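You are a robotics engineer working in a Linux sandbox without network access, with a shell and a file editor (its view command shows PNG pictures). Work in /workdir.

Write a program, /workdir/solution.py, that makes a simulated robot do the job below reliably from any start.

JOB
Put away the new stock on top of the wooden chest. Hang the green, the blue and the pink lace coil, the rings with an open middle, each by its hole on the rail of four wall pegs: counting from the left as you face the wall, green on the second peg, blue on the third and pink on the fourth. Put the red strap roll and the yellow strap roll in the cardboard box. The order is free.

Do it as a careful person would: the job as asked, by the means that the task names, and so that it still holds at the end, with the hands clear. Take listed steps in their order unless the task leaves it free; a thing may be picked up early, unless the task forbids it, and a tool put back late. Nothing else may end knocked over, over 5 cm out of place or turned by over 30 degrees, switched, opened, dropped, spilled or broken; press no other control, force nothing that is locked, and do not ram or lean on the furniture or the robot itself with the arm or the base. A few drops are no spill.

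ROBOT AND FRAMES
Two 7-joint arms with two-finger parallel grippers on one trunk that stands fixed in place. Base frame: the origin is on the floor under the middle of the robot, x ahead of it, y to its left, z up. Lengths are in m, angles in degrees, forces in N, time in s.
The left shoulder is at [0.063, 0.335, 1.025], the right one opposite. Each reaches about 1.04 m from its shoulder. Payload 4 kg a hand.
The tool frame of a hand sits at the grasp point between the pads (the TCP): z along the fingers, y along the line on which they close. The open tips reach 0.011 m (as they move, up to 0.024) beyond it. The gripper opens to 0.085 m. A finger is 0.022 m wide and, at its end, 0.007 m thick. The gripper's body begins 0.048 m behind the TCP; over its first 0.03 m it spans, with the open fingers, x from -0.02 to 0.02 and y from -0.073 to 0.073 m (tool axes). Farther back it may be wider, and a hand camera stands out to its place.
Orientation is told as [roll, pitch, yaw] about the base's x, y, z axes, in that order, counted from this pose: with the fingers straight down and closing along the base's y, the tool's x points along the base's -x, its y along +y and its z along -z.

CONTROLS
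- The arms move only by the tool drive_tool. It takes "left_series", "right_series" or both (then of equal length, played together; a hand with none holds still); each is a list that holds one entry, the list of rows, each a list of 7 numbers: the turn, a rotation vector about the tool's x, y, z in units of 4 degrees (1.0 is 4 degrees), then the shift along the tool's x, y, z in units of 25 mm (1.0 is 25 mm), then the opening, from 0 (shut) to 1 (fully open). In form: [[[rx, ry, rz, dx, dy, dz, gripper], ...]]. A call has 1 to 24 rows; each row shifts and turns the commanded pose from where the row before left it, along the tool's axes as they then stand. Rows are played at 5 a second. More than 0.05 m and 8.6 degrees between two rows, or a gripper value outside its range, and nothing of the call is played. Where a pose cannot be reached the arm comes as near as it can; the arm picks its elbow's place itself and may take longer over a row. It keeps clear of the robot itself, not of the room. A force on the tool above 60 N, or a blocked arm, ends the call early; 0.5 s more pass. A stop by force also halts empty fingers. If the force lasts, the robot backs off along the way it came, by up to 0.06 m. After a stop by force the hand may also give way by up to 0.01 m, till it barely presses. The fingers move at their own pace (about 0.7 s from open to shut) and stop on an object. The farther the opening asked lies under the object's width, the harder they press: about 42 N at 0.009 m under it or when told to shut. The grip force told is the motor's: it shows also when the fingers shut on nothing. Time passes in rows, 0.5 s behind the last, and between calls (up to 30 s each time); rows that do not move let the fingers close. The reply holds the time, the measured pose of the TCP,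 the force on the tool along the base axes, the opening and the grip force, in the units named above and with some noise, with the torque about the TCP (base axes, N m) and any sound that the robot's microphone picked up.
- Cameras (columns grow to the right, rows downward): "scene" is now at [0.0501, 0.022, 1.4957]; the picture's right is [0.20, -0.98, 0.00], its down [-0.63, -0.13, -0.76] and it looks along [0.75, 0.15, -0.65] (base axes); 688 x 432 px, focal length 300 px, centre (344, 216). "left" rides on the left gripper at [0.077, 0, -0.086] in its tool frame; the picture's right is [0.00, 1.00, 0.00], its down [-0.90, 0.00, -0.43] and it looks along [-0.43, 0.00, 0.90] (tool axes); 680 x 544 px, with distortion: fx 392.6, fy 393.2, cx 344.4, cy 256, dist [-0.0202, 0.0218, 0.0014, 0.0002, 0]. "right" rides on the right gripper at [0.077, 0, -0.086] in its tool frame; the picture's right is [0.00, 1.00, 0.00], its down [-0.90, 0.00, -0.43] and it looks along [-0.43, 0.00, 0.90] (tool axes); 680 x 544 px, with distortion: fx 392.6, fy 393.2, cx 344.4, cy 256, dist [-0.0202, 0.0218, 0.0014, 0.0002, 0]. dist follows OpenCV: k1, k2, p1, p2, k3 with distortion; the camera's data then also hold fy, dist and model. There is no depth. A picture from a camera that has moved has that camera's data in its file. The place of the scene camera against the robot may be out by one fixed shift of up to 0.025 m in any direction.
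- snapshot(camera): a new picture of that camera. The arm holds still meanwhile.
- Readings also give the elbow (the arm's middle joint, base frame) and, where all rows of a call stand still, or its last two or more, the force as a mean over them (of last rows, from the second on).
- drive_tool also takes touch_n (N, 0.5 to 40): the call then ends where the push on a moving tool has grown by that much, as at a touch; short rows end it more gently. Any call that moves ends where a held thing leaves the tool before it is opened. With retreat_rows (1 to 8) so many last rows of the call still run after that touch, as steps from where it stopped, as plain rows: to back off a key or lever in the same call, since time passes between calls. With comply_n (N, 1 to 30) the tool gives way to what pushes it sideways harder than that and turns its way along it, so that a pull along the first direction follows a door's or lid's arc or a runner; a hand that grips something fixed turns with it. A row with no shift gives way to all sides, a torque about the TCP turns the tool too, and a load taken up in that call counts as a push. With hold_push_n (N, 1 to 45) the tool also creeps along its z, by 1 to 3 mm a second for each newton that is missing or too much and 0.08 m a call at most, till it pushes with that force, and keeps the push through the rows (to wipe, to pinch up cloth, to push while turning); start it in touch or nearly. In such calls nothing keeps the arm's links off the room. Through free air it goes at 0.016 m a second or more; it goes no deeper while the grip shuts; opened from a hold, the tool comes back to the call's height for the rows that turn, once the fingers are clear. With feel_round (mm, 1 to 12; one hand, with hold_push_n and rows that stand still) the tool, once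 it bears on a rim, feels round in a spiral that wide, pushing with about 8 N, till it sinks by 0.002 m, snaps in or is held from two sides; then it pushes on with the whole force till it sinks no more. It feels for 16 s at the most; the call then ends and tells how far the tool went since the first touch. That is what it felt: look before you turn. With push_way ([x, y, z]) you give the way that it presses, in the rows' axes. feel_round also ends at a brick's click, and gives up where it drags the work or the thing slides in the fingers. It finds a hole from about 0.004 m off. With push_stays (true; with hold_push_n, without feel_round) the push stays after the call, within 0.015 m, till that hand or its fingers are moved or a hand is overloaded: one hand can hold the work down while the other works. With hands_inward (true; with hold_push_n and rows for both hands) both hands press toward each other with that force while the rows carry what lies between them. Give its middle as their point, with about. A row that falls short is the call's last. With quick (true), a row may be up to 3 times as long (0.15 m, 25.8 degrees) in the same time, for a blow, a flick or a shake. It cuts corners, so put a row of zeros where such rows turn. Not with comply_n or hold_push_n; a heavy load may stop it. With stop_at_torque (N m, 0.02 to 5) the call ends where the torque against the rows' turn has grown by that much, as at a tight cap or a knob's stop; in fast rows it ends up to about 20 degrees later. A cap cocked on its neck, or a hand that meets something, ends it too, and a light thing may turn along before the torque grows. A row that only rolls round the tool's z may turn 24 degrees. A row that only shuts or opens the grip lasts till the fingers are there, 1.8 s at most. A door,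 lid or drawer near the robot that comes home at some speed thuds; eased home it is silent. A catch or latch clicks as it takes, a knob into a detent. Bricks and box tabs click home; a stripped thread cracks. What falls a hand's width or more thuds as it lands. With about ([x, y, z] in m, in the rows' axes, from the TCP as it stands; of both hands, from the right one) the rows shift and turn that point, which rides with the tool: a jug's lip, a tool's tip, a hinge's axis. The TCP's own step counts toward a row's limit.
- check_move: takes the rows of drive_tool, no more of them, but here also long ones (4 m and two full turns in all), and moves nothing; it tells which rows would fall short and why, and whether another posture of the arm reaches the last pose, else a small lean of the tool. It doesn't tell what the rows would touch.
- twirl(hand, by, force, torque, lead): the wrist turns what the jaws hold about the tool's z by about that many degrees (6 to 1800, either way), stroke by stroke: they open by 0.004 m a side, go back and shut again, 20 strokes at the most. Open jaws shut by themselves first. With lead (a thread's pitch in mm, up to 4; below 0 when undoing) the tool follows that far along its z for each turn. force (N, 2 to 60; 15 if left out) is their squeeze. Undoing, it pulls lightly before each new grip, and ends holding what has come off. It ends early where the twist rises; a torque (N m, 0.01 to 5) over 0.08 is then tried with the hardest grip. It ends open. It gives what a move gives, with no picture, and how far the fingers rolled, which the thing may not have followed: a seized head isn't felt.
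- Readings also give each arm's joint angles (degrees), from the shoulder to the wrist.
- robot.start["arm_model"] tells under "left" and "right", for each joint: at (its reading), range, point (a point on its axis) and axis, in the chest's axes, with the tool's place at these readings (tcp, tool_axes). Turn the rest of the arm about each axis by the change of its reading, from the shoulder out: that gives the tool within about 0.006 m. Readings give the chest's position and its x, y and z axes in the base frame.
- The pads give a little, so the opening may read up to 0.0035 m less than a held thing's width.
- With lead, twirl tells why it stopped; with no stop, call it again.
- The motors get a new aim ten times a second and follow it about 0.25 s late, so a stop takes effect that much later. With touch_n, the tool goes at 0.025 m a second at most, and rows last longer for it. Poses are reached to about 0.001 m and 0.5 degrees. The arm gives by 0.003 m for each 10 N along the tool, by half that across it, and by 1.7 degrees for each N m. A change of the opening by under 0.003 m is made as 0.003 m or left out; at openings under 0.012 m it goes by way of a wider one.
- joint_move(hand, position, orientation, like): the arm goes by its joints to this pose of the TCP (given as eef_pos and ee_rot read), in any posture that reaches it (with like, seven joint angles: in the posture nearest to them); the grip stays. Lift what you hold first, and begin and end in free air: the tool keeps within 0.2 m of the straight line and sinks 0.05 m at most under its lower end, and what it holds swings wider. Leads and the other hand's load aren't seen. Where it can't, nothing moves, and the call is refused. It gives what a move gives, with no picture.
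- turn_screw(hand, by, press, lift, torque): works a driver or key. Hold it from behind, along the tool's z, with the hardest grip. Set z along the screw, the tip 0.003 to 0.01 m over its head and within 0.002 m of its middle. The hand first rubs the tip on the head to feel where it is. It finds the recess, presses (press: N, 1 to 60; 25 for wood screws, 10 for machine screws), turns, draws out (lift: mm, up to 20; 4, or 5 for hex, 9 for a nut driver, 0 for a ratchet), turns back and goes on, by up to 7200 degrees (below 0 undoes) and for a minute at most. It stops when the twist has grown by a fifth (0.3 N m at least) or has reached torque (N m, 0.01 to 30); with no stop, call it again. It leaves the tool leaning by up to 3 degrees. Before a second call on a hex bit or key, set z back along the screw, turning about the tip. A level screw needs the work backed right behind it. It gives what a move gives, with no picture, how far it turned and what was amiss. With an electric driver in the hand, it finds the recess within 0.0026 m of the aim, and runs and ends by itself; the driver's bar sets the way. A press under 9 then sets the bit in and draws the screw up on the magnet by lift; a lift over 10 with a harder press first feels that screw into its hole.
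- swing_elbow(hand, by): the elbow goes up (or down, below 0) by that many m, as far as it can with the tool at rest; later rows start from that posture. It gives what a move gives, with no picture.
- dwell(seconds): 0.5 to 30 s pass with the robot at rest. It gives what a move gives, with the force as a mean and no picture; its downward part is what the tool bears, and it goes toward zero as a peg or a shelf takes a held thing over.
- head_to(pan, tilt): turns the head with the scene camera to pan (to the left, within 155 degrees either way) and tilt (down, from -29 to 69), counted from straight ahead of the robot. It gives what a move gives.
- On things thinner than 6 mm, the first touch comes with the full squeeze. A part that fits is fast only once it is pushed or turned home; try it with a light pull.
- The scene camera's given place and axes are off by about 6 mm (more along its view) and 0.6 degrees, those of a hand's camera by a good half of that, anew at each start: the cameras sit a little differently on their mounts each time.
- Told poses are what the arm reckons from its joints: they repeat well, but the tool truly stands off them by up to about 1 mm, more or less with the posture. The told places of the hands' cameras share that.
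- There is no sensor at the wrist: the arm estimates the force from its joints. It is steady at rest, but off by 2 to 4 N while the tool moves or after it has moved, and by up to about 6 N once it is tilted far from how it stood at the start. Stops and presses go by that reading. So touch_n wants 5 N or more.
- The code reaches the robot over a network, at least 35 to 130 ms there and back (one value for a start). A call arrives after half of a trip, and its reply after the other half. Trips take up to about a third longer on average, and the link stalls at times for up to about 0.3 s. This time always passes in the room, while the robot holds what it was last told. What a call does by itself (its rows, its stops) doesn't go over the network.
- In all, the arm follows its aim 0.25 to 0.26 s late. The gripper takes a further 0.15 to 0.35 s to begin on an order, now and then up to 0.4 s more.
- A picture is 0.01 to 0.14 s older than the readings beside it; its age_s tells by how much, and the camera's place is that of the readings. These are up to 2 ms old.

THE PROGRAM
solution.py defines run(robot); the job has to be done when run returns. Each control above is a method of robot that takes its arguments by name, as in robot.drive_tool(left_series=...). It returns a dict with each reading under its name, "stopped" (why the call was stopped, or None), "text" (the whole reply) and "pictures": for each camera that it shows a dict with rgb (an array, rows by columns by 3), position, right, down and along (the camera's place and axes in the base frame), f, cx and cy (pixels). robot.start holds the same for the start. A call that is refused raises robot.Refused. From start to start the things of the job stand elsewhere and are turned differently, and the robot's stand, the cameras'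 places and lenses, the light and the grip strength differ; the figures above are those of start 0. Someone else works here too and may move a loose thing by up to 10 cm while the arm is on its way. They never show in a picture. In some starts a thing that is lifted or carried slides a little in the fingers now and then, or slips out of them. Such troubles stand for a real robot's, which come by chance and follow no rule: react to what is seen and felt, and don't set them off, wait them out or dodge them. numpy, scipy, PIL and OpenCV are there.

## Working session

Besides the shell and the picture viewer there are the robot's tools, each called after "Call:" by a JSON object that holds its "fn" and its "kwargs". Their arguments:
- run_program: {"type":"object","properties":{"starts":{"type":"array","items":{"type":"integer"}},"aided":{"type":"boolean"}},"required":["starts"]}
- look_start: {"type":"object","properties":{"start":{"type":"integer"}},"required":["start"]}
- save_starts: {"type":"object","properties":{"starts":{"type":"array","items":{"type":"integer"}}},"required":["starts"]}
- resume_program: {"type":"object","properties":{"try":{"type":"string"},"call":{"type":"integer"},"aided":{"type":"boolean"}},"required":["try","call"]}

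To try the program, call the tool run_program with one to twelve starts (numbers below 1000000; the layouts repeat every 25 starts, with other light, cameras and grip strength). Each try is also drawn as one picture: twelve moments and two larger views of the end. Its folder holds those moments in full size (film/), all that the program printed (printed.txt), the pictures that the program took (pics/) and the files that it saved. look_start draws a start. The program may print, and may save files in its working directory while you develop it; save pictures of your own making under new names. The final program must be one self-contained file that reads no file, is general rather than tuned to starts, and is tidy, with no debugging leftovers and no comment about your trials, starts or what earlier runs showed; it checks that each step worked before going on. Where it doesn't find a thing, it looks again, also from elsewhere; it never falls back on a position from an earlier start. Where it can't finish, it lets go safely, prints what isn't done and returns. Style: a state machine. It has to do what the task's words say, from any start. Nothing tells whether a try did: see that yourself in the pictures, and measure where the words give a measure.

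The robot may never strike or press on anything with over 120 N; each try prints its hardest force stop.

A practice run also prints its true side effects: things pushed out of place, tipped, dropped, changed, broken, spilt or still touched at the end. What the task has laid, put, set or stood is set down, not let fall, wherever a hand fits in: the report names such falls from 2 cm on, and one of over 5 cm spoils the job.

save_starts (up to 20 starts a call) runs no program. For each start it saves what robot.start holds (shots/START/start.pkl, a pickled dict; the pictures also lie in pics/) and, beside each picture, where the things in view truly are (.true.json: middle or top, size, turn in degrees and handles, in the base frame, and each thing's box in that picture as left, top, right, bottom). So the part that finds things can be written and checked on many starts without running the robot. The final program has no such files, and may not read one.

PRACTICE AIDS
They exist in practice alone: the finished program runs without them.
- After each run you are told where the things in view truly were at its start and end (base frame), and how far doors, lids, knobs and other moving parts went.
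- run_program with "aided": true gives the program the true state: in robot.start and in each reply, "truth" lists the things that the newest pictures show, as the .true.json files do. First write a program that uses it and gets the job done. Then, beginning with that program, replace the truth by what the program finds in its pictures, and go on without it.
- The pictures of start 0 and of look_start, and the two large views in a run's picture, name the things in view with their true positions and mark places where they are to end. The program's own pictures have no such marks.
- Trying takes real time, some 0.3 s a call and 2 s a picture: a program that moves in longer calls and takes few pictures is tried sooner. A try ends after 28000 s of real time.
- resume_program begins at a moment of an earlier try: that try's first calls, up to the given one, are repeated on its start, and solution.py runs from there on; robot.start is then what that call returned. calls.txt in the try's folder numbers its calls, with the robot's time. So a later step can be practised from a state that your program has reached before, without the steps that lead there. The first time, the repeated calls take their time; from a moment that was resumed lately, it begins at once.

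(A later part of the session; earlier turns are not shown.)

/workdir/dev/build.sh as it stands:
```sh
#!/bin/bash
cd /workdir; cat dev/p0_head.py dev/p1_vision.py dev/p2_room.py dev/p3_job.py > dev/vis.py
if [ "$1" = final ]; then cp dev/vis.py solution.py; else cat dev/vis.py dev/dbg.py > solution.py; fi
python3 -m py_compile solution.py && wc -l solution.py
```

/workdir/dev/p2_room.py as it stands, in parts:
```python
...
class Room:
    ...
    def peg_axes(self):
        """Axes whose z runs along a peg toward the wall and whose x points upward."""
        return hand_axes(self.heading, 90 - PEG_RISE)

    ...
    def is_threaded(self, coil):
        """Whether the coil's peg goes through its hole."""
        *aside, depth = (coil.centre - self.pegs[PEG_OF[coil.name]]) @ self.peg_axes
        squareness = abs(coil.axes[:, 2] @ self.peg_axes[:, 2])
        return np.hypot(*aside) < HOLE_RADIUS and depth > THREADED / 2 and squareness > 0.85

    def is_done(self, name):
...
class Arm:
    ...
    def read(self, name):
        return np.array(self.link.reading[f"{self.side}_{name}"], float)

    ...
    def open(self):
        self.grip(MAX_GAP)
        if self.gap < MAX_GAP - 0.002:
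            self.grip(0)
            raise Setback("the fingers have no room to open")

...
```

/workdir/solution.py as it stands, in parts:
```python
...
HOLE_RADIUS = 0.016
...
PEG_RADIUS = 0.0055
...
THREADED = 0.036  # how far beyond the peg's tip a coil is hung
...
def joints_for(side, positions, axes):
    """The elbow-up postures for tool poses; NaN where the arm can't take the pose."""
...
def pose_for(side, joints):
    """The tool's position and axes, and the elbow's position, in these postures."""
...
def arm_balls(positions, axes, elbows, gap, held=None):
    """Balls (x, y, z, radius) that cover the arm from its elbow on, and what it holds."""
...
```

Call:
{"fn": "run_program", "kwargs": {"starts": [100,101,102,103,104,105,106,107,108,109,110,111], "aided": true}}

```text
start 100: the program ran to its end; ended at 304 s after 141 calls; force stops 0; side effects: none; picture: runs/023_start100/film.png
truly, at the start (base frame, m): lace coil middle [0.66, -0.05, 0.871], turned -99.0 degrees; third coil peg top [0.935, -0.12, 1.162], turned -90.0 degrees; lace coil middle [0.582, 0.129, 0.871], turned -87.0 degrees; second coil peg top [0.935, 0.04, 1.162], turned -90.0 degrees; lace coil middle [0.591, -0.234, 0.871], turned 8.0 degrees; fourth coil peg top [0.935, -0.28, 1.162], turned -90.0 degrees; wide strap roll middle [0.902, 0.023, 0.869], turned 165.0 degrees; order box middle [0.773, 0.263, 0.885], turned 64.0 degrees; wide strap roll middle [0.924, -0.106, 0.869], turned 122.0 degrees
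truly, at the end (base frame, m): lace coil middle [0.931, -0.12, 1.145], turned -60.0 degrees; third coil peg top [0.935, -0.12, 1.162], turned -90.0 degrees; lace coil middle [0.928, 0.04, 1.143], turned 22.0 degrees; second coil peg top [0.935, 0.04, 1.162], turned -90.0 degrees; lace coil middle [0.93, -0.28, 1.144], turned 18.0 degrees; fourth coil peg top [0.935, -0.28, 1.162], turned -90.0 degrees; wide strap roll middle [0.778, 0.213, 0.873], turned 129.0 degrees; order box middle [0.773, 0.263, 0.885], turned 64.0 degrees; wide strap roll middle [0.806, 0.301, 0.873], turned 172.0 degrees; small spray bottle middle [0.1, -0.6, 0.872], turned 0.0 degrees
truly, parts that move: top stock chest drawer slides from 0 (shut) to 343 (open) mm: 0 at the start, 0 to 0 on the way, 0 at the end; second stock chest drawer slides from 0 (shut) to 343 (open) mm: 0 at the start, 0 to 0 on the way, 0 at the end

start 101: the program ran to its end; ended at 309 s after 139 calls; force stops 0; side effects: none; picture: runs/023_start101/film.png
truly, at the start (base frame, m): lace coil middle [0.513, 0.051, 0.871], turned -13.0 degrees; third coil peg top [0.835, -0.07, 1.162], turned -90.0 degrees; lace coil middle [0.493, 0.204, 0.871], turned 1.0 degrees; lace coil middle [0.541, -0.149, 0.871], turned 62.0 degrees; fourth coil peg top [0.835, -0.23, 1.162], turned -90.0 degrees; wide strap roll middle [0.831, 0.169, 0.869], turned 162.0 degrees; order box middle [0.603, 0.345, 0.885], turned -7.0 degrees; wide strap roll middle [0.854, -0.081, 0.869], turned -32.0 degrees
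truly, at the end (base frame, m): lace coil middle [0.825, -0.069, 1.144], turned 70.0 degrees; third coil peg top [0.835, -0.07, 1.162], turned -90.0 degrees; lace coil middle [0.832, 0.09, 1.143], turned -4.0 degrees; second coil peg top [0.835, 0.09, 1.162], turned -90.0 degrees; lace coil middle [0.83, -0.23, 1.144], turned 18.0 degrees; fourth coil peg top [0.835, -0.23, 1.162], turned -90.0 degrees; wide strap roll middle [0.567, 0.36, 0.873], turned -61.0 degrees; order box middle [0.603, 0.345, 0.885], turned -7.0 degrees; wide strap roll middle [0.656, 0.362, 0.873], turned 46.0 degrees
truly, parts that move: top stock chest drawer slides from 0 (shut) to 343 (open) mm: 0 at the start, 0 to 0 on the way, 0 at the end; second stock chest drawer slides from 0 (shut) to 343 (open) mm: 0 at the start, 0 to 0 on the way, 0 at the end
GRASP: stopped in row 4 (left hand): the held thing left the tool; the commanded pose is now the measured one

start 102: the program ran to its end; ended at 282 s after 127 calls; force stops 0; side effects: none; picture: runs/023_start102/film.png
truly, at the start (base frame, m): lace coil middle [0.594, -0.057, 0.871], turned -117.0 degrees; third coil peg top [0.885, -0.07, 1.162], turned -90.0 degrees; lace coil middle [0.563, 0.1, 0.871], turned -145.0 degrees; second coil peg top [0.885, 0.09, 1.162], turned -90.0 degrees; lace coil middle [0.576, -0.194, 0.871], turned 172.0 degrees; fourth coil peg top [0.885, -0.23, 1.162], turned -90.0 degrees; wide strap roll middle [0.772, -0.102, 0.869], turned 154.0 degrees; order box middle [0.776, 0.26, 0.885], turned -179.0 degrees; wide strap roll middle [0.857, 0.063, 0.869], turned -41.0 degrees
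truly, at the end (base frame, m): lace coil middle [0.879, -0.071, 1.146], turned -84.0 degrees; third coil peg top [0.885, -0.07, 1.162], turned -90.0 degrees; lace coil middle [0.877, 0.09, 1.146], turned 40.0 degrees; second coil peg top [0.885, 0.09, 1.162], turned -90.0 degrees; lace coil middle [0.88, -0.231, 1.144], turned -4.0 degrees; fourth coil peg top [0.885, -0.23, 1.162], turned -90.0 degrees; wide strap roll middle [0.731, 0.246, 0.873], turned 143.0 degrees; order box middle [0.776, 0.26, 0.885], turned -179.0 degrees; wide strap roll middle [0.817, 0.251, 0.873], turned -65.0 degrees; small spray bottle middle [0.05, -0.55, 0.872], turned 0.0 degrees; narrow strap roll middle [0.692, -0.21, 0.866], turned 78.0 degrees
truly, parts that move: top stock chest drawer slides from 0 (shut) to 343 (open) mm: 0 at the start, 0 to 0 on the way, 0 at the end; bench power switch turns from -14 (shut) to 14 (open) degrees: -14 at the start, -14 to -14 on the way, -14 at the end; second stock chest drawer slides from 0 (shut) to 343 (open) mm: 0 at the start, 0 to 0 on the way, 0 at the end

start 103: the program ran to its end; ended at 332 s after 153 calls; force stops 0; side effects: none; picture: runs/023_start103/film.png
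truly, at the start (base frame, m): lace coil middle [0.626, 0.009, 0.871], turned -75.0 degrees; third coil peg top [0.935, -0.07, 1.162], turned -90.0 degrees; lace coil middle [0.643, 0.137, 0.871], turned 178.0 degrees; second coil peg top [0.935, 0.09, 1.162], turned -90.0 degrees; lace coil middle [0.629, -0.107, 0.871], turned 90.0 degrees; fourth coil peg top [0.935, -0.23, 1.162], turned -90.0 degrees; wide strap roll middle [0.824, 0.2, 0.869], turned 24.0 degrees; order box middle [0.84, 0.347, 0.885], turned 0.0 degrees; wide strap roll middle [0.915, -0.175, 0.869], turned 146.0 degrees
truly, at the end (base frame, m): lace coil middle [0.932, -0.07, 1.145], turned -80.0 degrees; third coil peg top [0.935, -0.07, 1.162], turned -90.0 degrees; lace coil middle [0.938, 0.09, 1.144], turned 37.0 degrees; second coil peg top [0.935, 0.09, 1.162], turned -90.0 degrees; lace coil middle [0.939, -0.23, 1.142], turned 145.0 degrees; fourth coil peg top [0.935, -0.23, 1.162], turned -90.0 degrees; wide strap roll middle [0.78, 0.348, 0.873], turned -6.0 degrees; order box middle [0.84, 0.347, 0.885], turned 0.0 degrees; wide strap roll middle [0.872, 0.333, 0.873], turned 149.0 degrees; small spray bottle middle [0.1, -0.55, 0.872], turned 0.0 degrees
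truly, parts that move: top stock chest drawer slides from 0 (shut) to 343 (open) mm: 0 at the start, 0 to 0 on the way, 0 at the end; second stock chest drawer slides from 0 (shut) to 343 (open) mm: 0 at the start, 0 to 0 on the way, 0 at the end; bench power switch turns from -14 (shut) to 14 (open) degrees: -14 at the start, -14 to -14 on the way, -14 at the end
GRASP: the yellow one is not between the fingers as it should be

start 104: the program ran to its end; ended at 292 s after 139 calls; force stops 0; side effects: none; picture: runs/023_start104/film.png
truly, at the start (base frame, m): lace coil middle [0.511, -0.103, 0.871], turned 96.0 degrees; third coil peg top [0.835, -0.07, 1.162], turned -90.0 degrees; lace coil middle [0.501, 0.153, 0.871], turned 171.0 degrees; second coil peg top [0.835, 0.09, 1.162], turned -90.0 degrees; lace coil middle [0.494, -0.211, 0.871], turned 162.0 degrees; fourth coil peg top [0.835, -0.23, 1.162], turned -90.0 degrees; wide strap roll middle [0.753, 0.043, 0.869], turned -40.0 degrees; order box middle [0.733, 0.269, 0.885], turned 178.0 degrees; wide strap roll middle [0.763, -0.107, 0.869], turned 131.0 degrees
truly, at the end (base frame, m): lace coil middle [0.832, -0.069, 1.143], turned 86.0 degrees; third coil peg top [0.835, -0.07, 1.162], turned -90.0 degrees; lace coil middle [0.832, 0.09, 1.147], turned -77.0 degrees; second coil peg top [0.835, 0.09, 1.162], turned -90.0 degrees; lace coil middle [0.837, -0.231, 1.143], turned 0.0 degrees; fourth coil peg top [0.835, -0.23, 1.162], turned -90.0 degrees; wide strap roll middle [0.718, 0.297, 0.873], turned 23.0 degrees; order box middle [0.733, 0.269, 0.885], turned 178.0 degrees; wide strap roll middle [0.792, 0.255, 0.873], turned 119.0 degrees; narrow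 strap roll middle [0.675, -0.21, 0.866], turned 78.0 degrees
truly, parts that move: top stock chest drawer slides from 0 (shut) to 343 (open) mm: 0 at the start, 0 to 0 on the way, 0 at the end; second stock chest drawer slides from 0 (shut) to 343 (open) mm: 0 at the start, 0 to 0 on the way, 0 at the end
HANG: stopped in row 15 (right hand): the held thing left the tool; the commanded pose is now the measured one

start 105: the program ran to its end; ended at 286 s after 135 calls; force stops 0; side effects: none; picture: runs/023_start105/film.png
truly, at the start (base frame, m): lace coil middle [0.608, -0.063, 0.871], turned 24.0 degrees; third coil peg top [0.885, -0.07, 1.162], turned -90.0 degrees; lace coil middle [0.569, 0.11, 0.871], turned 173.0 degrees; second coil peg top [0.885, 0.09, 1.162], turned -90.0 degrees; lace coil middle [0.579, -0.212, 0.871], turned 146.0 degrees; fourth coil peg top [0.885, -0.23, 1.162], turned -90.0 degrees; wide strap roll middle [0.851, 0.061, 0.869], turned -21.0 degrees; order box middle [0.773, 0.282, 0.885], turned 141.0 degrees; wide strap roll middle [0.89, -0.054, 0.869], turned 43.0 degrees
truly, at the end (base frame, m): lace coil middle [0.887, -0.069, 1.142], turned 172.0 degrees; third coil peg top [0.885, -0.07, 1.162], turned -90.0 degrees; lace coil middle [0.883, 0.09, 1.145], turned 119.0 degrees; second coil peg top [0.885, 0.09, 1.162], turned -90.0 degrees; lace coil middle [0.885, -0.23, 1.146], turned 87.0 degrees; fourth coil peg top [0.885, -0.23, 1.162], turned -90.0 degrees; wide strap roll middle [0.819, 0.258, 0.873], turned -14.0 degrees; order box middle [0.773, 0.282, 0.885], turned 141.0 degrees; wide strap roll middle [0.749, 0.317, 0.873], turned 143.0 degrees; small spray bottle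 middle [0.05, -0.55, 0.872], turned 0.0 degrees
truly, parts that move: top stock chest drawer slides from 0 (shut) to 343 (open) mm: 0 at the start, 0 to 0 on the way, 0 at the end; second stock chest drawer slides from 0 (shut) to 343 (open) mm: 0 at the start, 0 to 0 on the way, 0 at the end
RELAY: stopped in row 5 (right hand): the held thing left the tool; the commanded pose is now the measured one

start 106: the program ran to its end; ended at 273 s after 123 calls; force stops 0; side effects: none; picture: runs/023_start106/film.png
truly, at the start (base frame, m): lace coil middle [0.55, -0.055, 0.871], turned 180.0 degrees; third coil peg top [0.885, -0.12, 1.162], turned -90.0 degrees; lace coil middle [0.551, 0.047, 0.871], turned 36.0 degrees; second coil peg top [0.885, 0.04, 1.162], turned -90.0 degrees; lace coil middle [0.54, -0.222, 0.871], turned 104.0 degrees; fourth coil peg top [0.885, -0.28, 1.162], turned -90.0 degrees; wide strap roll middle [0.657, -0.142, 0.869], turned -69.0 degrees; order box middle [0.626, 0.262, 0.885], turned 47.0 degrees; wide strap roll middle [0.868, -0.254, 0.869], turned -155.0 degrees
truly, at the end (base frame, m): lace coil middle [0.886, -0.12, 1.145], turned -18.0 degrees; third coil peg top [0.885, -0.12, 1.162], turned -90.0 degrees; lace coil middle [0.879, 0.04, 1.143], turned 25.0 degrees; second coil peg top [0.885, 0.04, 1.162], turned -90.0 degrees; lace coil middle [0.887, -0.281, 1.144], turned 99.0 degrees; fourth coil peg top [0.885, -0.28, 1.162], turned -90.0 degrees; wide strap roll middle [0.611, 0.227, 0.873], turned -132.0 degrees; order box middle [0.626, 0.262, 0.885], turned 47.0 degrees; wide strap roll middle [0.613, 0.229, 0.891], turned -113.0 degrees; narrow strap roll middle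 [0.688, -0.26, 0.866], turned 78.0 degrees
truly, parts that move: top stock chest drawer slides from 0 (shut) to 343 (open) mm: 0 at the start, 0 to 0 on the way, 0 at the end; second stock chest drawer slides from 0 (shut) to 343 (open) mm: 0 at the start, 0 to 0 on the way, 0 at the end; bench power switch turns from -14 (shut) to 14 (open) degrees: -14 at the start, -14 to -14 on the way, -14 at the end

start 107: the program ran to its end; ended at 309 s after 141 calls; force stops 0; side effects: none; picture: runs/023_start107/film.png
truly, at the start (base frame, m): lace coil middle [0.584, -0.084, 0.871], turned 54.0 degrees; third coil peg top [0.885, -0.07, 1.162], turned -90.0 degrees; lace coil middle [0.557, 0.132, 0.871], turned -84.0 degrees; second coil peg top [0.885, 0.09, 1.162], turned -90.0 degrees; lace coil middle [0.605, -0.265, 0.871], turned 57.0 degrees; fourth coil peg top [0.885, -0.23, 1.162], turned -90.0 degrees; wide strap roll middle [0.715, 0.079, 0.869], turned 42.0 degrees; order box middle [0.732, 0.312, 0.885], turned -87.0 degrees; wide strap roll middle [0.881, -0.082, 0.869], turned 87.0 degrees
truly, at the end (base frame, m): lace coil middle [0.877, -0.069, 1.144], turned 86.0 degrees; third coil peg top [0.885, -0.07, 1.162], turned -90.0 degrees; lace coil middle [0.876, 0.09, 1.143], turned 30.0 degrees; second coil peg top [0.885, 0.09, 1.162], turned -90.0 degrees; lace coil middle [0.877, -0.23, 1.144], turned 14.0 degrees; fourth coil peg top [0.885, -0.23, 1.162], turned -90.0 degrees; wide strap roll middle [0.746, 0.262, 0.873], turned 1.0 degrees; order box middle [0.732, 0.312, 0.885], turned -87.0 degrees; wide strap roll middle [0.732, 0.351, 0.873], turned 64.0 degrees; small spray bottle middle [0.05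, -0.55, 0.872], turned 0.0 degrees
truly, parts that move: top stock chest drawer slides from 0 (shut) to 343 (open) mm: 0 at the start, 0 to 0 on the way, 0 at the end; bench power switch turns from -14 (shut) to 14 (open) degrees: -14 at the start, -14 to -14 on the way, -14 at the end; second stock chest drawer slides from 0 (shut) to 343 (open) mm: 0 at the start, 0 to 0 on the way, 0 at the end

start 108: the program ran to its end; ended at 291 s after 132 calls; force stops 0; side effects: none; picture: runs/023_start108/film.png
truly, at the start (base frame, m): lace coil middle [0.529, -0.048, 0.871], turned 117.0 degrees; third coil peg top [0.835, -0.12, 1.162], turned -90.0 degrees; lace coil middle [0.532, 0.082, 0.871], turned -151.0 degrees; second coil peg top [0.835, 0.04, 1.162], turned -90.0 degrees; lace coil middle [0.515, -0.203, 0.871], turned -158.0 degrees; fourth coil peg top [0.835, -0.28, 1.162], turned -90.0 degrees; wide strap roll middle [0.788, -0.019, 0.869], turned 159.0 degrees; order box middle [0.776, 0.135, 0.885], turned -171.0 degrees; wide strap roll middle [0.837, -0.328, 0.869], turned -131.0 degrees
truly, at the end (base frame, m): lace coil middle [0.831, -0.119, 1.143], turned 53.0 degrees; third coil peg top [0.835, -0.12, 1.162], turned -90.0 degrees; lace coil middle [0.83, 0.04, 1.146], turned 35.0 degrees; second coil peg top [0.835, 0.04, 1.162], turned -90.0 degrees; lace coil middle [0.831, -0.281, 1.144], turned 2.0 degrees; fourth coil peg top [0.835, -0.28, 1.162], turned -90.0 degrees; wide strap roll middle [0.739, 0.115, 0.873], turned -177.0 degrees; order box middle [0.776, 0.135, 0.885], turned -171.0 degrees; wide strap roll middle [0.802, 0.165, 0.873], turned -77.0 degrees; narrow strap roll middle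 [0.638, -0.26, 0.866], turned 78.0 degrees
truly, parts that move: top stock chest drawer slides from 0 (shut) to 343 (open) mm: 0 at the start, 0 to 0 on the way, 0 at the end; second stock chest drawer slides from 0 (shut) to 343 (open) mm: 0 at the start, 0 to 0 on the way, 0 at the end; bench power switch turns from -14 (shut) to 14 (open) degrees: -14 at the start, -14 to -14 on the way, -14 at the end

start 109: the program ran to its end; ended at 329 s after 154 calls; force stops 0; side effects: none; picture: runs/023_start109/film.png
truly, at the start (base frame, m): lace coil middle [0.612, 0.008, 0.871], turned -173.0 degrees; third coil peg top [0.885, -0.07, 1.162], turned -90.0 degrees; lace coil middle [0.551, 0.1, 0.871], turned 3.0 degrees; second coil peg top [0.885, 0.09, 1.162], turned -90.0 degrees; lace coil middle [0.575, -0.247, 0.871], turned 155.0 degrees; fourth coil peg top [0.885, -0.23, 1.162], turned -90.0 degrees; wide strap roll middle [0.832, 0.113, 0.869], turned 6.0 degrees; order box middle [0.698, 0.336, 0.885], turned 15.0 degrees; wide strap roll middle [0.722, 0.129, 0.869], turned 78.0 degrees
truly, at the end (base frame, m): lace coil middle [0.875, -0.07, 1.146], turned 1.0 degrees; third coil peg top [0.885, -0.07, 1.162], turned -90.0 degrees; lace coil middle [0.877, 0.09, 1.143], turned 22.0 degrees; second coil peg top [0.885, 0.09, 1.162], turned -90.0 degrees; lace coil middle [0.885, -0.231, 1.144], turned 119.0 degrees; fourth coil peg top [0.885, -0.23, 1.162], turned -90.0 degrees; wide strap roll middle [0.654, 0.312, 0.873], turned -104.0 degrees; order box middle [0.698, 0.336, 0.885], turned 15.0 degrees; wide strap roll middle [0.741, 0.334, 0.873], turned 47.0 degrees; small spray bottle middle [0.05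, -0.55, 0.872], turned 0.0 degrees
truly, parts that move: top stock chest drawer slides from 0 (shut) to 343 (open) mm: 0 at the start, 0 to 0 on the way, 0 at the end; bench power switch turns from -14 (shut) to 14 (open) degrees: -14 at the start, -14 to -14 on the way, -14 at the end; second stock chest drawer slides from 0 (shut) to 343 (open) mm: 0 at the start, 0 to 0 on the way, 0 at the end
HANG: the peg is not through the coil

start 110: the program ran to its end; ended at 269 s after 122 calls; force stops 0; side effects: none; picture: runs/023_start110/film.png
truly, at the start (base frame, m): lace coil middle [0.605, -0.054, 0.871], turned -171.0 degrees; third coil peg top [0.935, -0.07, 1.162], turned -90.0 degrees; lace coil middle [0.638, 0.195, 0.871], turned -160.0 degrees; second coil peg top [0.935, 0.09, 1.162], turned -90.0 degrees; lace coil middle [0.619, -0.191, 0.871], turned -34.0 degrees; fourth coil peg top [0.935, -0.23, 1.162], turned -90.0 degrees; wide strap roll middle [0.677, 0.336, 0.869], turned -77.0 degrees; order box middle [0.863, 0.306, 0.885], turned -8.0 degrees; wide strap roll middle [0.814, -0.012, 0.869], turned -98.0 degrees
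truly, at the end (base frame, m): lace coil middle [0.929, -0.07, 1.146], turned -63.0 degrees; third coil peg top [0.935, -0.07, 1.162], turned -90.0 degrees; lace coil middle [0.93, 0.089, 1.146], turned 87.0 degrees; second coil peg top [0.935, 0.09, 1.162], turned -90.0 degrees; lace coil middle [0.931, -0.23, 1.144], turned 43.0 degrees; fourth coil peg top [0.935, -0.23, 1.162], turned -90.0 degrees; wide strap roll middle [0.857, 0.317, 0.873], turned -40.0 degrees; order box middle [0.863, 0.306, 0.885], turned -8.0 degrees; wide strap roll middle [0.857, 0.316, 0.891], turned -106.0 degrees
truly, parts that move: top stock chest drawer slides from 0 (shut) to 343 (open) mm: 0 at the start, 0 to 0 on the way, 0 at the end; bench power switch turns from -14 (shut) to 14 (open) degrees: -14 at the start, -14 to -14 on the way, -14 at the end; second stock chest drawer slides from 0 (shut) to 343 (open) mm: 0 at the start, 0 to 0 on the way, 0 at the end

start 111: the program ran to its end; ended at 303 s after 141 calls; force stops 0; side effects: none; picture: runs/023_start111/film.png
truly, at the start (base frame, m): lace coil middle [0.571, -0.01, 0.871], turned 102.0 degrees; third coil peg top [0.885, -0.07, 1.162], turned -90.0 degrees; lace coil middle [0.549, 0.182, 0.871], turned 110.0 degrees; second coil peg top [0.885, 0.09, 1.162], turned -90.0 degrees; lace coil middle [0.537, -0.185, 0.871], turned 88.0 degrees; fourth coil peg top [0.885, -0.23, 1.162], turned -90.0 degrees; wide strap roll middle [0.866, 0.029, 0.869], turned 4.0 degrees; order box middle [0.806, 0.327, 0.885], turned -155.0 degrees; wide strap roll middle [0.87, -0.098, 0.869], turned 145.0 degrees
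truly, at the end (base frame, m): lace coil middle [0.883, -0.069, 1.143], turned 138.0 degrees; third coil peg top [0.885, -0.07, 1.162], turned -90.0 degrees; lace coil middle [0.883, 0.09, 1.145], turned 50.0 degrees; second coil peg top [0.885, 0.09, 1.162], turned -90.0 degrees; lace coil middle [0.881, -0.23, 1.144], turned 16.0 degrees; fourth coil peg top [0.885, -0.23, 1.162], turned -90.0 degrees; wide strap roll middle [0.783, 0.329, 0.873], turned 94.0 degrees; order box middle [0.806, 0.327, 0.885], turned -155.0 degrees; wide strap roll middle [0.867, 0.341, 0.873], turned 175.0 degrees
truly, parts that move: top stock chest drawer slides from 0 (shut) to 343 (open) mm: 0 at the start, 0 to 0 on the way, 0 at the end; second stock chest drawer slides from 0 (shut) to 343 (open) mm: 0 at the start, 0 to 0 on the way, 0 at the end
```

```bash
cd /workdir; grep -n "SETBACK" runs/023_start10[39]/log.txt runs/023_start10[145]/log.txt; n=$(grep -n SETBACK runs/023_start109/log.txt | head -1 | cut -d: -f1); sed -n "$((n-22)),$((n+22))p" runs/023_start109/log.txt | cut -c1-230
```

```text
runs/023_start103/log.txt:116:!! SETBACK GRASP the yellow one is not between the fingers as it should be
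runs/023_start109/log.txt:180:!! SETBACK HANG the peg is not through the coil
runs/023_start101/log.txt:76:!! SETBACK GRASP stopped in row 4 (left hand): the held thing left the tool; the commanded pose is now the measured one
runs/023_start104/log.txt:212:!! SETBACK HANG stopped in row 15 (right hand): the held thing left the tool; the commanded pose is now the measured one
runs/023_start105/log.txt:121:!! SETBACK RELAY stopped in row 5 (right hand): the held thing left the tool; the commanded pose is now the measured one
      seen blue [0.6102 0.0076 0.871 ] yaw 6 lean 0 mf 0.3 dbt 4.0 *  | true [0.612, 0.008, 0.871] yaw 7 tilt 0 err [-1.8 -0.4  0. ]
      plan grasp cost 1.2 left [0.5494 0.0985 0.8768] heading 5 tilt 0 pull None direct True (0.5s)
  #73 152.2 drive l p [0.549, 0.0986, 0.9573] rpy [0.2, 0.4, -175.0] q [21, 35, -7, 73, 4, 70, -33] F [0.8, 0.2, -0.1] gap 0.0851 
  #74 snapshot {'camera': 'left'}
      seen green [0.5497 0.0985 0.8702] yaw 9 lean 0 mf 0.4 dbt 3.4 *  | true [0.551, 0.1, 0.871] yaw 3 tilt 0 err [-1.3 -1.5 -0.8]
      seen blue [0.6105 0.0077 0.871 ] yaw 5 lean 0 mf 0.3 dbt 3.3 *  | true [0.612, 0.008, 0.871] yaw 7 tilt 0 err [-1.5 -0.3 -0. ]
== GRASP green call 74
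  #75 157.1 drive l p [0.5492, 0.0983, 0.8766] rpy [0.1, -0.2, -175.1] q [21, 40, -6, 80, 5, 59, -33] F [1.3, -0.6, 0.0] gap 0.0851 
  #76 snapshot {'camera': 'left'}
      in hand [-0.0019  0.0003  0.0078] level tilt -0 yaw 177  | true [0.551, 0.1, 0.871] yaw 3 tilt 0 err [-3.7 -2.2 -2.2]
  #77 159.3 drive l p [0.5495, 0.0983, 0.8774] rpy [0.2, -0.1, -175.1] q [21, 40, -6, 80, 4, 59, -33] F [0.9, -0.4, 2.3] gap 0.0684 
  #78 160.7 drive l p [0.5486, 0.0989, 0.9563] rpy [0.2, -0.2, -175.1] q [21, 35, -7, 73, 4, 71, -33] F [-0.7, -0.5, -1.0] gap 0.0684 
== HANG green call 78
      plan hanging cost 0.8  [0.8709 0.0871 1.1589] heading -0 tilt 82 pull None direct True (0.0s)
  #79 165.6 drive l p [0.7875, 0.088, 1.1706] rpy [-0.3, 81.8, 179.3] q [63, 41, 57, 92, -25, -14, -10] F [1.0, -0.8, -2.1] gap 0.0673 
  #80 169.7 joint l p [0.7868, 0.0875, 1.1708] rpy [1.4, 81.8, -179.2] q [30, 31, 1, 91, -54, -35, 42] F [-0.1, -3.6, -2.0] gap 0.0673 
  #81 snapshot {'camera': 'left'}
      in hand [-0.0005  0.0009  0.0066] level tilt 8 yaw 178  | true [0.789, 0.089, 1.172] yaw 166 tilt 81 err [ 4.3 -2.4 -2.6]
      plan hanging cost 0.4  [0.8718 0.088  1.1564] heading -0 tilt 90 pull None direct True (0.0s)
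  #82 174.4 drive l p [0.8705, 0.0867, 1.1581] rpy [1.1, 81.8, -179.4] q [27, 41, 4, 75, -57, -28, 47] F [-0.2, -0.8, -1.8] gap 0.0642 
  #83 snapshot {'camera': 'left'}
      in hand [-0.0177  0.0009  0.007 ] level tilt -2 yaw 142  | true [0.869, 0.09, 1.145] yaw 177 tilt 96 err [ 5.9 -4.3 -5.4]
!! SETBACK HANG the peg is not through the coil
== RECOVER green call 83
  #84 175.9 drive l p [0.8703, 0.0867, 1.1582] rpy [1.2, 81.8, -179.3] q [27, 41, 4, 75, -57, -28, 47] F [0.1, -0.5, -2.1] gap 0.0642 
  #85 177.6 drive l p [0.7842, 0.0872, 1.1702] rpy [1.1, 81.7, -179.4] q [31, 31, 2, 91, -54, -35, 42] F [1.3, 0.1, -3.5] gap 0.0642 
== RELAY green call 85
      plan relay cost 2.2  [0.6765 0.1213 0.881 ] heading -30 tilt 0 pull None direct True (0.4s)
  #86 181.7 drive l p [0.6761, 0.1228, 0.9614] rpy [-0.3, 0.0, 150.3] q [26, 53, 24, 39, -19, 89, 18] F [0.5, 0.2, -1.5] gap 0.0642 
  #87 snapshot {'camera': 'left'}
      seen box [0.6984 0.3349 0.8821] yaw 15 lean 0 mf 0.2 dbt 4.5 (kept)  | true [0.698, 0.336, 0.885] yaw 15 tilt 0 err [ 0.4 -1.1 -2.9]
      seen blue [0.6105 0.0077 0.871 ] yaw 5 lean 0 mf 0.3 dbt 3.3 (kept)  | true [0.612, 0.008, 0.871] yaw 7 tilt 0 err [-1.5 -0.3 -0. ]
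      plan relay cost 1.8  [0.6765 0.1213 0.881 ] heading -30 tilt 0 pull None direct True (1.1s)
  #88 186.8 drive l p [0.6769, 0.1206, 0.8887] rpy [-0.2, 0.1, 150.2] q [27, 55, 24, 48, -20, 79, 20] F [-0.5, -0.7, -0.5] gap 0.0642 
  #89 190.4 drive l p [0.6781, 0.1195, 0.8808] rpy [-0.2, 0.0, 150.3] q [27, 56, 24, 48, -20, 78, 20] F [0.1, 1.0, 0.4] gap 0.0638 stopped in row 15 (left hand): the force on the tool changed by as much as was asked; the commanded
  #90 192.6 drive l p [0.6777, 0.1204, 0.8807] rpy [-0.2, 0.1, 150.3] q [27, 56, 24, 48, -20, 78, 20] F [0.4, 0.8, 0.3] gap 0.0638 stopped in row 8 (left hand): the force on the tool changed by as much as was asked; the commanded 
  #91 194.6 drive l p [0.6777, 0.1204, 0.8807] rpy [-0.2, 0.1, 150.3] q [27, 56, 24, 48, -20, 78, 20] F [0.8, 0.9, -1.0] gap 0.0851 
  #92 196.1 drive l p [0.6767, 0.1211, 0.9612] rpy [0.0, -0.1, 149.7] q [25, 53, 24, 38, -19, 90, 19] F [2.8, -0.3, -1.9] gap 0.0851 
== SURVEY green call 92
  #93 199.2 drive l p [0.3556, 0.314, 1.0893] rpy [1.6, 6.3, 177.2] q [33, -8, 27, 105, 2, 75, -3] F [1.5, -0.4, -1.6] gap 0.0851 
  #94 201.3 joint l p [0.356, 0.3135, 1.0895] rpy [1.5, 6.0, 177.2] q [7, -6, 5, 104, -1, 75, 1] F [1.4, 0.3, -1.2] gap 0.0851 
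  #95 202.1 drive l p [0.3296, 0.3301, 1.0994] rpy [0.1, 10.1, -179.8] q [1, -13, 1, 109, 0, 74, 0] F [0.4, -0.2, -1.1] gap 0.0851 
  #96 snapshot {'camera': 'scene'}
      seen box [0.6984 0.3349 0.8821] yaw 15 lean 0 mf 0.2 dbt 4.5 (kept)  | true [0.698, 0.336, 0.885] yaw 15 tilt 0 err [ 0.4 -1.1 -2.9]
      seen red [0.6524 0.311  0.8734] yaw 0 lean 0 mf 0.6 dbt 3.8 (kept)  | true [0.654, 0.312, 0.873] yaw 76 tilt 0 err [-1.6 -1.   0.4]
```

```bash
cd /workdir; n=$(grep -n SETBACK runs/023_start103/log.txt | head -1 | cut -d: -f1); sed -n "$((n-22)),$((n+25))p" runs/023_start103/log.txt | cut -c1-230
```

```text
  #48 101.4 drive l p [0.3299, 0.3314, 1.1016] rpy [-0.3, 10.1, 179.5] q [-9, -13, -6, 108, -1, 74, 3] F [0.5, 0.4, 0.3] gap 0.0852 
  #49 snapshot {'camera': 'scene'}
      seen box [0.8415 0.3433 0.885 ] yaw 1 lean 0 mf 1.2 dbt 16.2 *  | true [0.84, 0.347, 0.885] yaw 0 tilt 0 err [ 1.5 -3.7  0. ]
      seen red [0.7793 0.3475 0.8731] yaw 0 lean 0 mf 0.5 dbt 4.0 (kept)  | true [0.78, 0.348, 0.873] yaw 174 tilt 0 err [-0.7 -0.5  0.1]
      seen yellow [ 0.9229 -0.1794  0.8692] yaw 180 lean 0 mf 0.7 dbt 9.6 (kept)  | true [0.915, -0.175, 0.869] yaw 146 tilt 0 err [ 7.9 -4.4  0.2]
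      seen green [0.6462 0.1349 0.8712] yaw 177 lean 0 mf 0.5 dbt 12.5 *  | true [0.643, 0.137, 0.871] yaw 178 tilt 0 err [ 3.2 -2.1  0.2]
      seen blue [0.6311 0.0085 0.8711] yaw 103 lean 0 mf 0.3 dbt 7.4 (kept)  | true [0.626, 0.009, 0.871] yaw 105 tilt 0 err [ 5.1 -0.5  0.1]
      seen pink [ 0.6297 -0.1074  0.8716] yaw 75 lean 0 mf 0.3 dbt 5.3 (kept)  | true [0.629, -0.107, 0.871] yaw 90 tilt 0 err [ 0.7 -0.4  0.6]
      seen purple [ 0.8063 -0.146   0.8662] yaw 0 lean 0 mf 0.4 dbt 8.1 (kept)  | true [0.915, -0.175, 0.869] yaw 146 tilt 0 err [-108.7   29.    -2.8]
== CHOOSE red call 49
== AIM yellow call 49
      plan grasp cost 15.8 right [ 0.9216 -0.1796  0.8826] heading 10 tilt 40 pull None direct False (0.1s)
  #50 106.6 drive r p [0.9209, -0.1785, 0.962] rpy [0.0, 39.8, -169.8] q [6, 60, -13, 36, 15, 44, -5] F [0.7, 0.1, 0.4] gap 0.0852 
  #51 snapshot {'camera': 'right'}
      seen yellow [ 0.9162 -0.1776  0.87  ] yaw 180 lean 0 mf 0.4 dbt 3.4 *  | true [0.915, -0.175, 0.869] yaw 146 tilt 0 err [ 1.2 -2.6  1. ]
      plan grasp cost 13.9 right [ 0.9149 -0.1778  0.8826] heading 10 tilt 40 pull None direct False (0.1s)
  #52 108.0 drive r p [0.915, -0.1782, 0.9636] rpy [0.1, 40.4, -170.3] q [6, 58, -12, 40, 15, 41, -7] F [1.4, -0.3, -0.1] gap 0.0852 
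  #53 snapshot {'camera': 'right'}
      seen yellow [ 0.9158 -0.1774  0.87  ] yaw 180 lean 0 mf 0.4 dbt 3.4 *  | true [0.915, -0.175, 0.869] yaw 146 tilt 0 err [ 0.8 -2.4  1. ]
== GRASP yellow call 53
  #54 112.6 drive r p [0.9143, -0.1786, 0.882] rpy [0.1, 40.1, -169.9] q [6, 62, -11, 46, 16, 31, -8] F [0.4, -0.1, 1.4] gap 0.0852 
  #55 snapshot {'camera': 'right'}
!! SETBACK GRASP the yellow one is not between the fingers as it should be
== RECOVER yellow call 55
  #56 114.3 drive r p [0.9143, -0.1785, 0.8825] rpy [0.1, 40.1, -169.9] q [6, 62, -11, 46, 16, 31, -8] F [0.2, 0.1, 1.3] gap 0.0852 
  #57 115.7 drive r p [0.9149, -0.1788, 0.961] rpy [0.0, 40.0, -169.9] q [6, 59, -12, 39, 14, 41, -6] F [0.1, -1.1, 0.0] gap 0.0852 
  #58 116.8 drive r p [0.915, -0.179, 0.9602] rpy [0.1, 40.1, -169.9] q [6, 59, -12, 40, 14, 41, -6] F [0.0, -1.2, 0.3] gap 0.0852 
== SURVEY yellow call 58
  #59 121.0 drive r p [0.3301, -0.3315, 1.1018] rpy [-0.5, 10.2, -179.8] q [-13, -13, -8, 108, -3, 74, 5] F [1.2, 0.4, -0.1] gap 0.0852 
  #60 snapshot {'camera': 'scene'}
      seen box [0.8417 0.3433 0.8849] yaw 180 lean 0 mf 1.1 dbt 16.3 *  | true [0.84, 0.347, 0.885] yaw 0 tilt 0 err [ 1.7 -3.7 -0.1]
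      seen red [0.7793 0.3475 0.8731] yaw 0 lean 0 mf 0.5 dbt 4.0 (kept)  | true [0.78, 0.348, 0.873] yaw 174 tilt 0 err [-0.7 -0.5  0.1]
      seen yellow [ 0.8966 -0.2624  0.8692] yaw 180 lean 0 mf 0.8 dbt 16.1 *  | true [0.889, -0.26, 0.869] yaw 148 tilt 0 err [ 7.6 -2.4  0.2]
      seen green [0.6462 0.1348 0.8712] yaw 178 lean 0 mf 0.5 dbt 12.5 *  | true [0.643, 0.137, 0.871] yaw 178 tilt 0 err [ 3.2 -2.2  0.2]
      seen blue [0.6311 0.0085 0.8711] yaw 103 lean 0 mf 0.3 dbt 7.4 (kept)  | true [0.626, 0.009, 0.871] yaw 105 tilt 0 err [ 5.1 -0.5  0.1]
      seen pink [ 0.6297 -0.1074  0.8716] yaw 75 lean 0 mf 0.3 dbt 5.3 (kept)  | true [0.629, -0.107, 0.871] yaw 90 tilt 0 err [ 0.7 -0.4  0.6]
      seen purple [ 0.8063 -0.146   0.8662] yaw 0 lean 0 mf 0.4 dbt 8.1 (kept)  | true [0.889, -0.26, 0.869] yaw 148 tilt 0 err [-82.7 114.   -2.8]
== CHOOSE yellow call 60
== AIM yellow call 60
      plan grasp cost 15.4 right [ 0.8976 -0.2623  0.8825] heading 5 tilt 30 pull None direct False (0.1s)
  #61 127.5 drive r p [0.8969, -0.265, 0.9585] rpy [0.3, 29.5, -174.9] q [2, 62, -7, 26, 7, 61, -1] F [1.3, -0.1, 0.6] gap 0.0852 
  #62 snapshot {'camera': 'right'}
      seen yellow [ 0.8905 -0.2625  0.87  ] yaw 0 lean 0 mf 0.4 dbt 3.3 *  | true [0.889, -0.26, 0.869] yaw 148 tilt 0 err [ 1.5 -2.5  1. ]
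      plan grasp cost 13.5 right [ 0.8915 -0.2624  0.8825] heading 5 tilt 30 pull None direct False (0.5s)
  #63 129.1 drive r p [0.8922, -0.2616, 0.9625] rpy [0.3, 30.1, -174.9] q [3, 60, -7, 30, 7, 59, -1] F [2.0, -0.5, 0.9] gap 0.0852 
  #64 snapshot {'camera': 'right'}
      seen yellow [ 0.8902 -0.2628  0.8699] yaw 0 lean 0 mf 0.4 dbt 3.5 *  | true [0.889, -0.26, 0.869] yaw 148 tilt 0 err [ 1.2 -2.8  0.9]
== GRASP yellow call 64
```

```bash
cd /workdir; python3 - <<'EOF'
def sub(path, old, new):
    s = open(path).read()
    assert s.count(old) == 1, (path, old, s.count(old))
    open(path, "w").write(s.replace(old, new))
sub("dev/p2_room.py",
"""        squareness = abs(coil.axes[:, 2] @ self.peg_axes[:, 2])
        return np.hypot(*aside) < HOLE_RADIUS and depth > THREADED / 2 and squareness > 0.85
""",
"""        square = abs(coil.axes[:, 2] @ self.peg_axes[:, 2]) > 0.85
        return square and depth > THREADED / 2 and np.hypot(*aside) < HOLE_RADIUS + PEG_RADIUS
""")
EOF
dev/build.sh final; grep -n -i -E "start [0-9]|trial|run [0-9]|debug|truth|open\(|pickle" solution.py; cd dev; python3 - <<'EOF'
import numpy as np, vis as v
print(v.joints_for("left", np.empty((0,3)), np.empty((0,3,3))).shape)
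print(v.arm_balls(*v.pose_for("left", np.empty((0,7))), 0.085).shape)
EOF
```

```text
1648 solution.py
934:    def open(self):
1415:        arm.open()
1488:        arm.open()
1596:        arm.open()
1625:        arm.open()
(0, 7)
(0, 54, 4)
```

Call:
{"fn": "run_program", "kwargs": {"starts": [12,13,14,15], "aided": false}}

```text
start 12: the program ran to its end; ended at 276 s after 126 calls; force stops 0; side effects: none; picture: runs/024_start12/film.png
truly, at the start (base frame, m): lace coil middle [0.554, 0.015, 0.871], turned 150.0 degrees; third coil peg top [0.885, -0.07, 1.162], turned -90.0 degrees; lace coil middle [0.544, 0.148, 0.871], turned 128.0 degrees; second coil peg top [0.885, 0.09, 1.162], turned -90.0 degrees; lace coil middle [0.591, -0.105, 0.871], turned 153.0 degrees; fourth coil peg top [0.885, -0.23, 1.162], turned -90.0 degrees; wide strap roll middle [0.7, 0.168, 0.869], turned 56.0 degrees; order box middle [0.759, 0.351, 0.885], turned -179.0 degrees; wide strap roll middle [0.8, 0.001, 0.869], turned 127.0 degrees
truly, at the end (base frame, m): lace coil middle [0.881, -0.07, 1.145], turned -44.0 degrees; third coil peg top [0.885, -0.07, 1.162], turned -90.0 degrees; lace coil middle [0.882, 0.09, 1.145], turned 20.0 degrees; second coil peg top [0.885, 0.09, 1.162], turned -90.0 degrees; lace coil middle [0.883, -0.231, 1.144], turned 139.0 degrees; fourth coil peg top [0.885, -0.23, 1.162], turned -90.0 degrees; wide strap roll middle [0.719, 0.337, 0.873], turned 32.0 degrees; order box middle [0.759, 0.351, 0.885], turned -179.0 degrees; wide strap roll middle [0.809, 0.34, 0.873], turned 99.0 degrees; small spray bottle middle [0.05, -0.55, 0.872], turned 0.0 degrees
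truly, parts that move: top stock chest drawer slides from 0 (shut) to 343 (open) mm: 0 at the start, 0 to 0 on the way, 0 at the end; second stock chest drawer slides from 0 (shut) to 343 (open) mm: 0 at the start, 0 to 0 on the way, 0 at the end

start 13: the program ran to its end; ended at 382 s after 168 calls; force stops 0; side effects: none; picture: runs/024_start13/film.png
truly, at the start (base frame, m): lace coil middle [0.597, -0.063, 0.871], turned -131.0 degrees; third coil peg top [0.885, -0.07, 1.162], turned -90.0 degrees; lace coil middle [0.605, 0.106, 0.871], turned -100.0 degrees; second coil peg top [0.885, 0.09, 1.162], turned -90.0 degrees; lace coil middle [0.566, -0.243, 0.871], turned -35.0 degrees; fourth coil peg top [0.885, -0.23, 1.162], turned -90.0 degrees; wide strap roll middle [0.712, 0.027, 0.869], turned -98.0 degrees; order box middle [0.767, 0.279, 0.885], turned -24.0 degrees; wide strap roll middle [0.727, -0.316, 0.869], turned -39.0 degrees
truly, at the end (base frame, m): lace coil middle [0.882, -0.07, 1.145], turned -74.0 degrees; third coil peg top [0.885, -0.07, 1.162], turned -90.0 degrees; lace coil middle [0.883, 0.09, 1.145], turned 41.0 degrees; second coil peg top [0.885, 0.09, 1.162], turned -90.0 degrees; lace coil middle [0.893, -0.231, 1.142], turned 110.0 degrees; fourth coil peg top [0.885, -0.23, 1.162], turned -90.0 degrees; wide strap roll middle [0.737, 0.305, 0.873], turned -87.0 degrees; order box middle [0.767, 0.279, 0.885], turned -24.0 degrees; wide strap roll middle [0.819, 0.271, 0.873], turned 4.0 degrees; small spray bottle middle [0.05, -0.55, 0.872], turned 0.0 degrees; narrow strap roll middle [0.693, -0.21, 0.866], turned 78.0 degrees
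truly, parts that move: top stock chest drawer slides from 0 (shut) to 343 (open) mm: 0 at the start, 0 to 0 on the way, 0 at the end; second stock chest drawer slides from 0 (shut) to 343 (open) mm: 0 at the start, 0 to 0 on the way, 0 at the end; bench power switch turns from -14 (shut) to 14 (open) degrees: -14 at the start, -14 to -14 on the way, -14 at the end
GRASP: the left arm fell short
RECOVER: the left arm fell short

start 14: the program ran to its end; ended at 353 s after 155 calls; force stops 0; side effects: none; picture: runs/024_start14/film.png
truly, at the start (base frame, m): lace coil middle [0.628, -0.053, 0.871], turned -7.0 degrees; third coil peg top [0.935, -0.12, 1.162], turned -90.0 degrees; lace coil middle [0.629, 0.071, 0.871], turned -93.0 degrees; second coil peg top [0.935, 0.04, 1.162], turned -90.0 degrees; lace coil middle [0.588, -0.223, 0.871], turned -144.0 degrees; fourth coil peg top [0.935, -0.28, 1.162], turned -90.0 degrees; wide strap roll middle [0.956, 0.033, 0.869], turned -45.0 degrees; order box middle [0.86, 0.195, 0.885], turned 8.0 degrees; wide strap roll middle [0.957, -0.252, 0.869], turned -103.0 degrees
truly, at the end (base frame, m): lace coil middle [0.932, -0.119, 1.143], turned 84.0 degrees; third coil peg top [0.935, -0.12, 1.162], turned -90.0 degrees; lace coil middle [0.934, 0.04, 1.145], turned 61.0 degrees; second coil peg top [0.935, 0.04, 1.162], turned -90.0 degrees; lace coil middle [0.933, -0.281, 1.144], turned 110.0 degrees; fourth coil peg top [0.935, -0.28, 1.162], turned -90.0 degrees; wide strap roll middle [0.861, 0.182, 0.873], turned -83.0 degrees; order box middle [0.86, 0.195, 0.885], turned 8.0 degrees; wide strap roll middle [0.862, 0.181, 0.891], turned -76.0 degrees; small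 spray bottle middle [0.1, -0.6, 0.872], turned 0.0 degrees
truly, parts that move: top stock chest drawer slides from 0 (shut) to 343 (open) mm: 0 at the start, 0 to 0 on the way, 0 at the end; second stock chest drawer slides from 0 (shut) to 343 (open) mm: 0 at the start, 0 to 0 on the way, 0 at the end; bench power switch turns from -14 (shut) to 14 (open) degrees: -14 at the start, -14 to -14 on the way, -14 at the end

start 15: the program ran to its end; ended at 293 s after 131 calls; force stops 0; side effects: none; picture: runs/024_start15/film.png
truly, at the start (base frame, m): lace coil middle [0.514, -0.022, 0.871], turned -22.0 degrees; third coil peg top [0.835, -0.07, 1.162], turned -90.0 degrees; lace coil middle [0.52, 0.121, 0.871], turned 11.0 degrees; second coil peg top [0.835, 0.09, 1.162], turned -90.0 degrees; lace coil middle [0.5, -0.251, 0.871], turned 175.0 degrees; fourth coil peg top [0.835, -0.23, 1.162], turned -90.0 degrees; wide strap roll middle [0.816, 0.029, 0.869], turned -69.0 degrees; order box middle [0.734, 0.288, 0.885], turned -139.0 degrees; wide strap roll middle [0.655, -0.052, 0.869], turned -160.0 degrees
truly, at the end (base frame, m): lace coil middle [0.832, -0.069, 1.143], turned 122.0 degrees; third coil peg top [0.835, -0.07, 1.162], turned -90.0 degrees; lace coil middle [0.828, 0.09, 1.143], turned 15.0 degrees; second coil peg top [0.835, 0.09, 1.162], turned -90.0 degrees; lace coil middle [0.829, -0.231, 1.145], turned 17.0 degrees; fourth coil peg top [0.835, -0.23, 1.162], turned -90.0 degrees; wide strap roll middle [0.708, 0.25, 0.873], turned -134.0 degrees; order box middle [0.734, 0.288, 0.885], turned -139.0 degrees; wide strap roll middle [0.774, 0.306, 0.873], turned -163.0 degrees; narrow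 strap roll middle [0.668, -0.21, 0.866], turned 78.0 degrees
truly, parts that move: top stock chest drawer slides from 0 (shut) to 343 (open) mm: 0 at the start, 0 to 0 on the way, 0 at the end; second stock chest drawer slides from 0 (shut) to 343 (open) mm: 0 at the start, 0 to 0 on the way, 0 at the end
```

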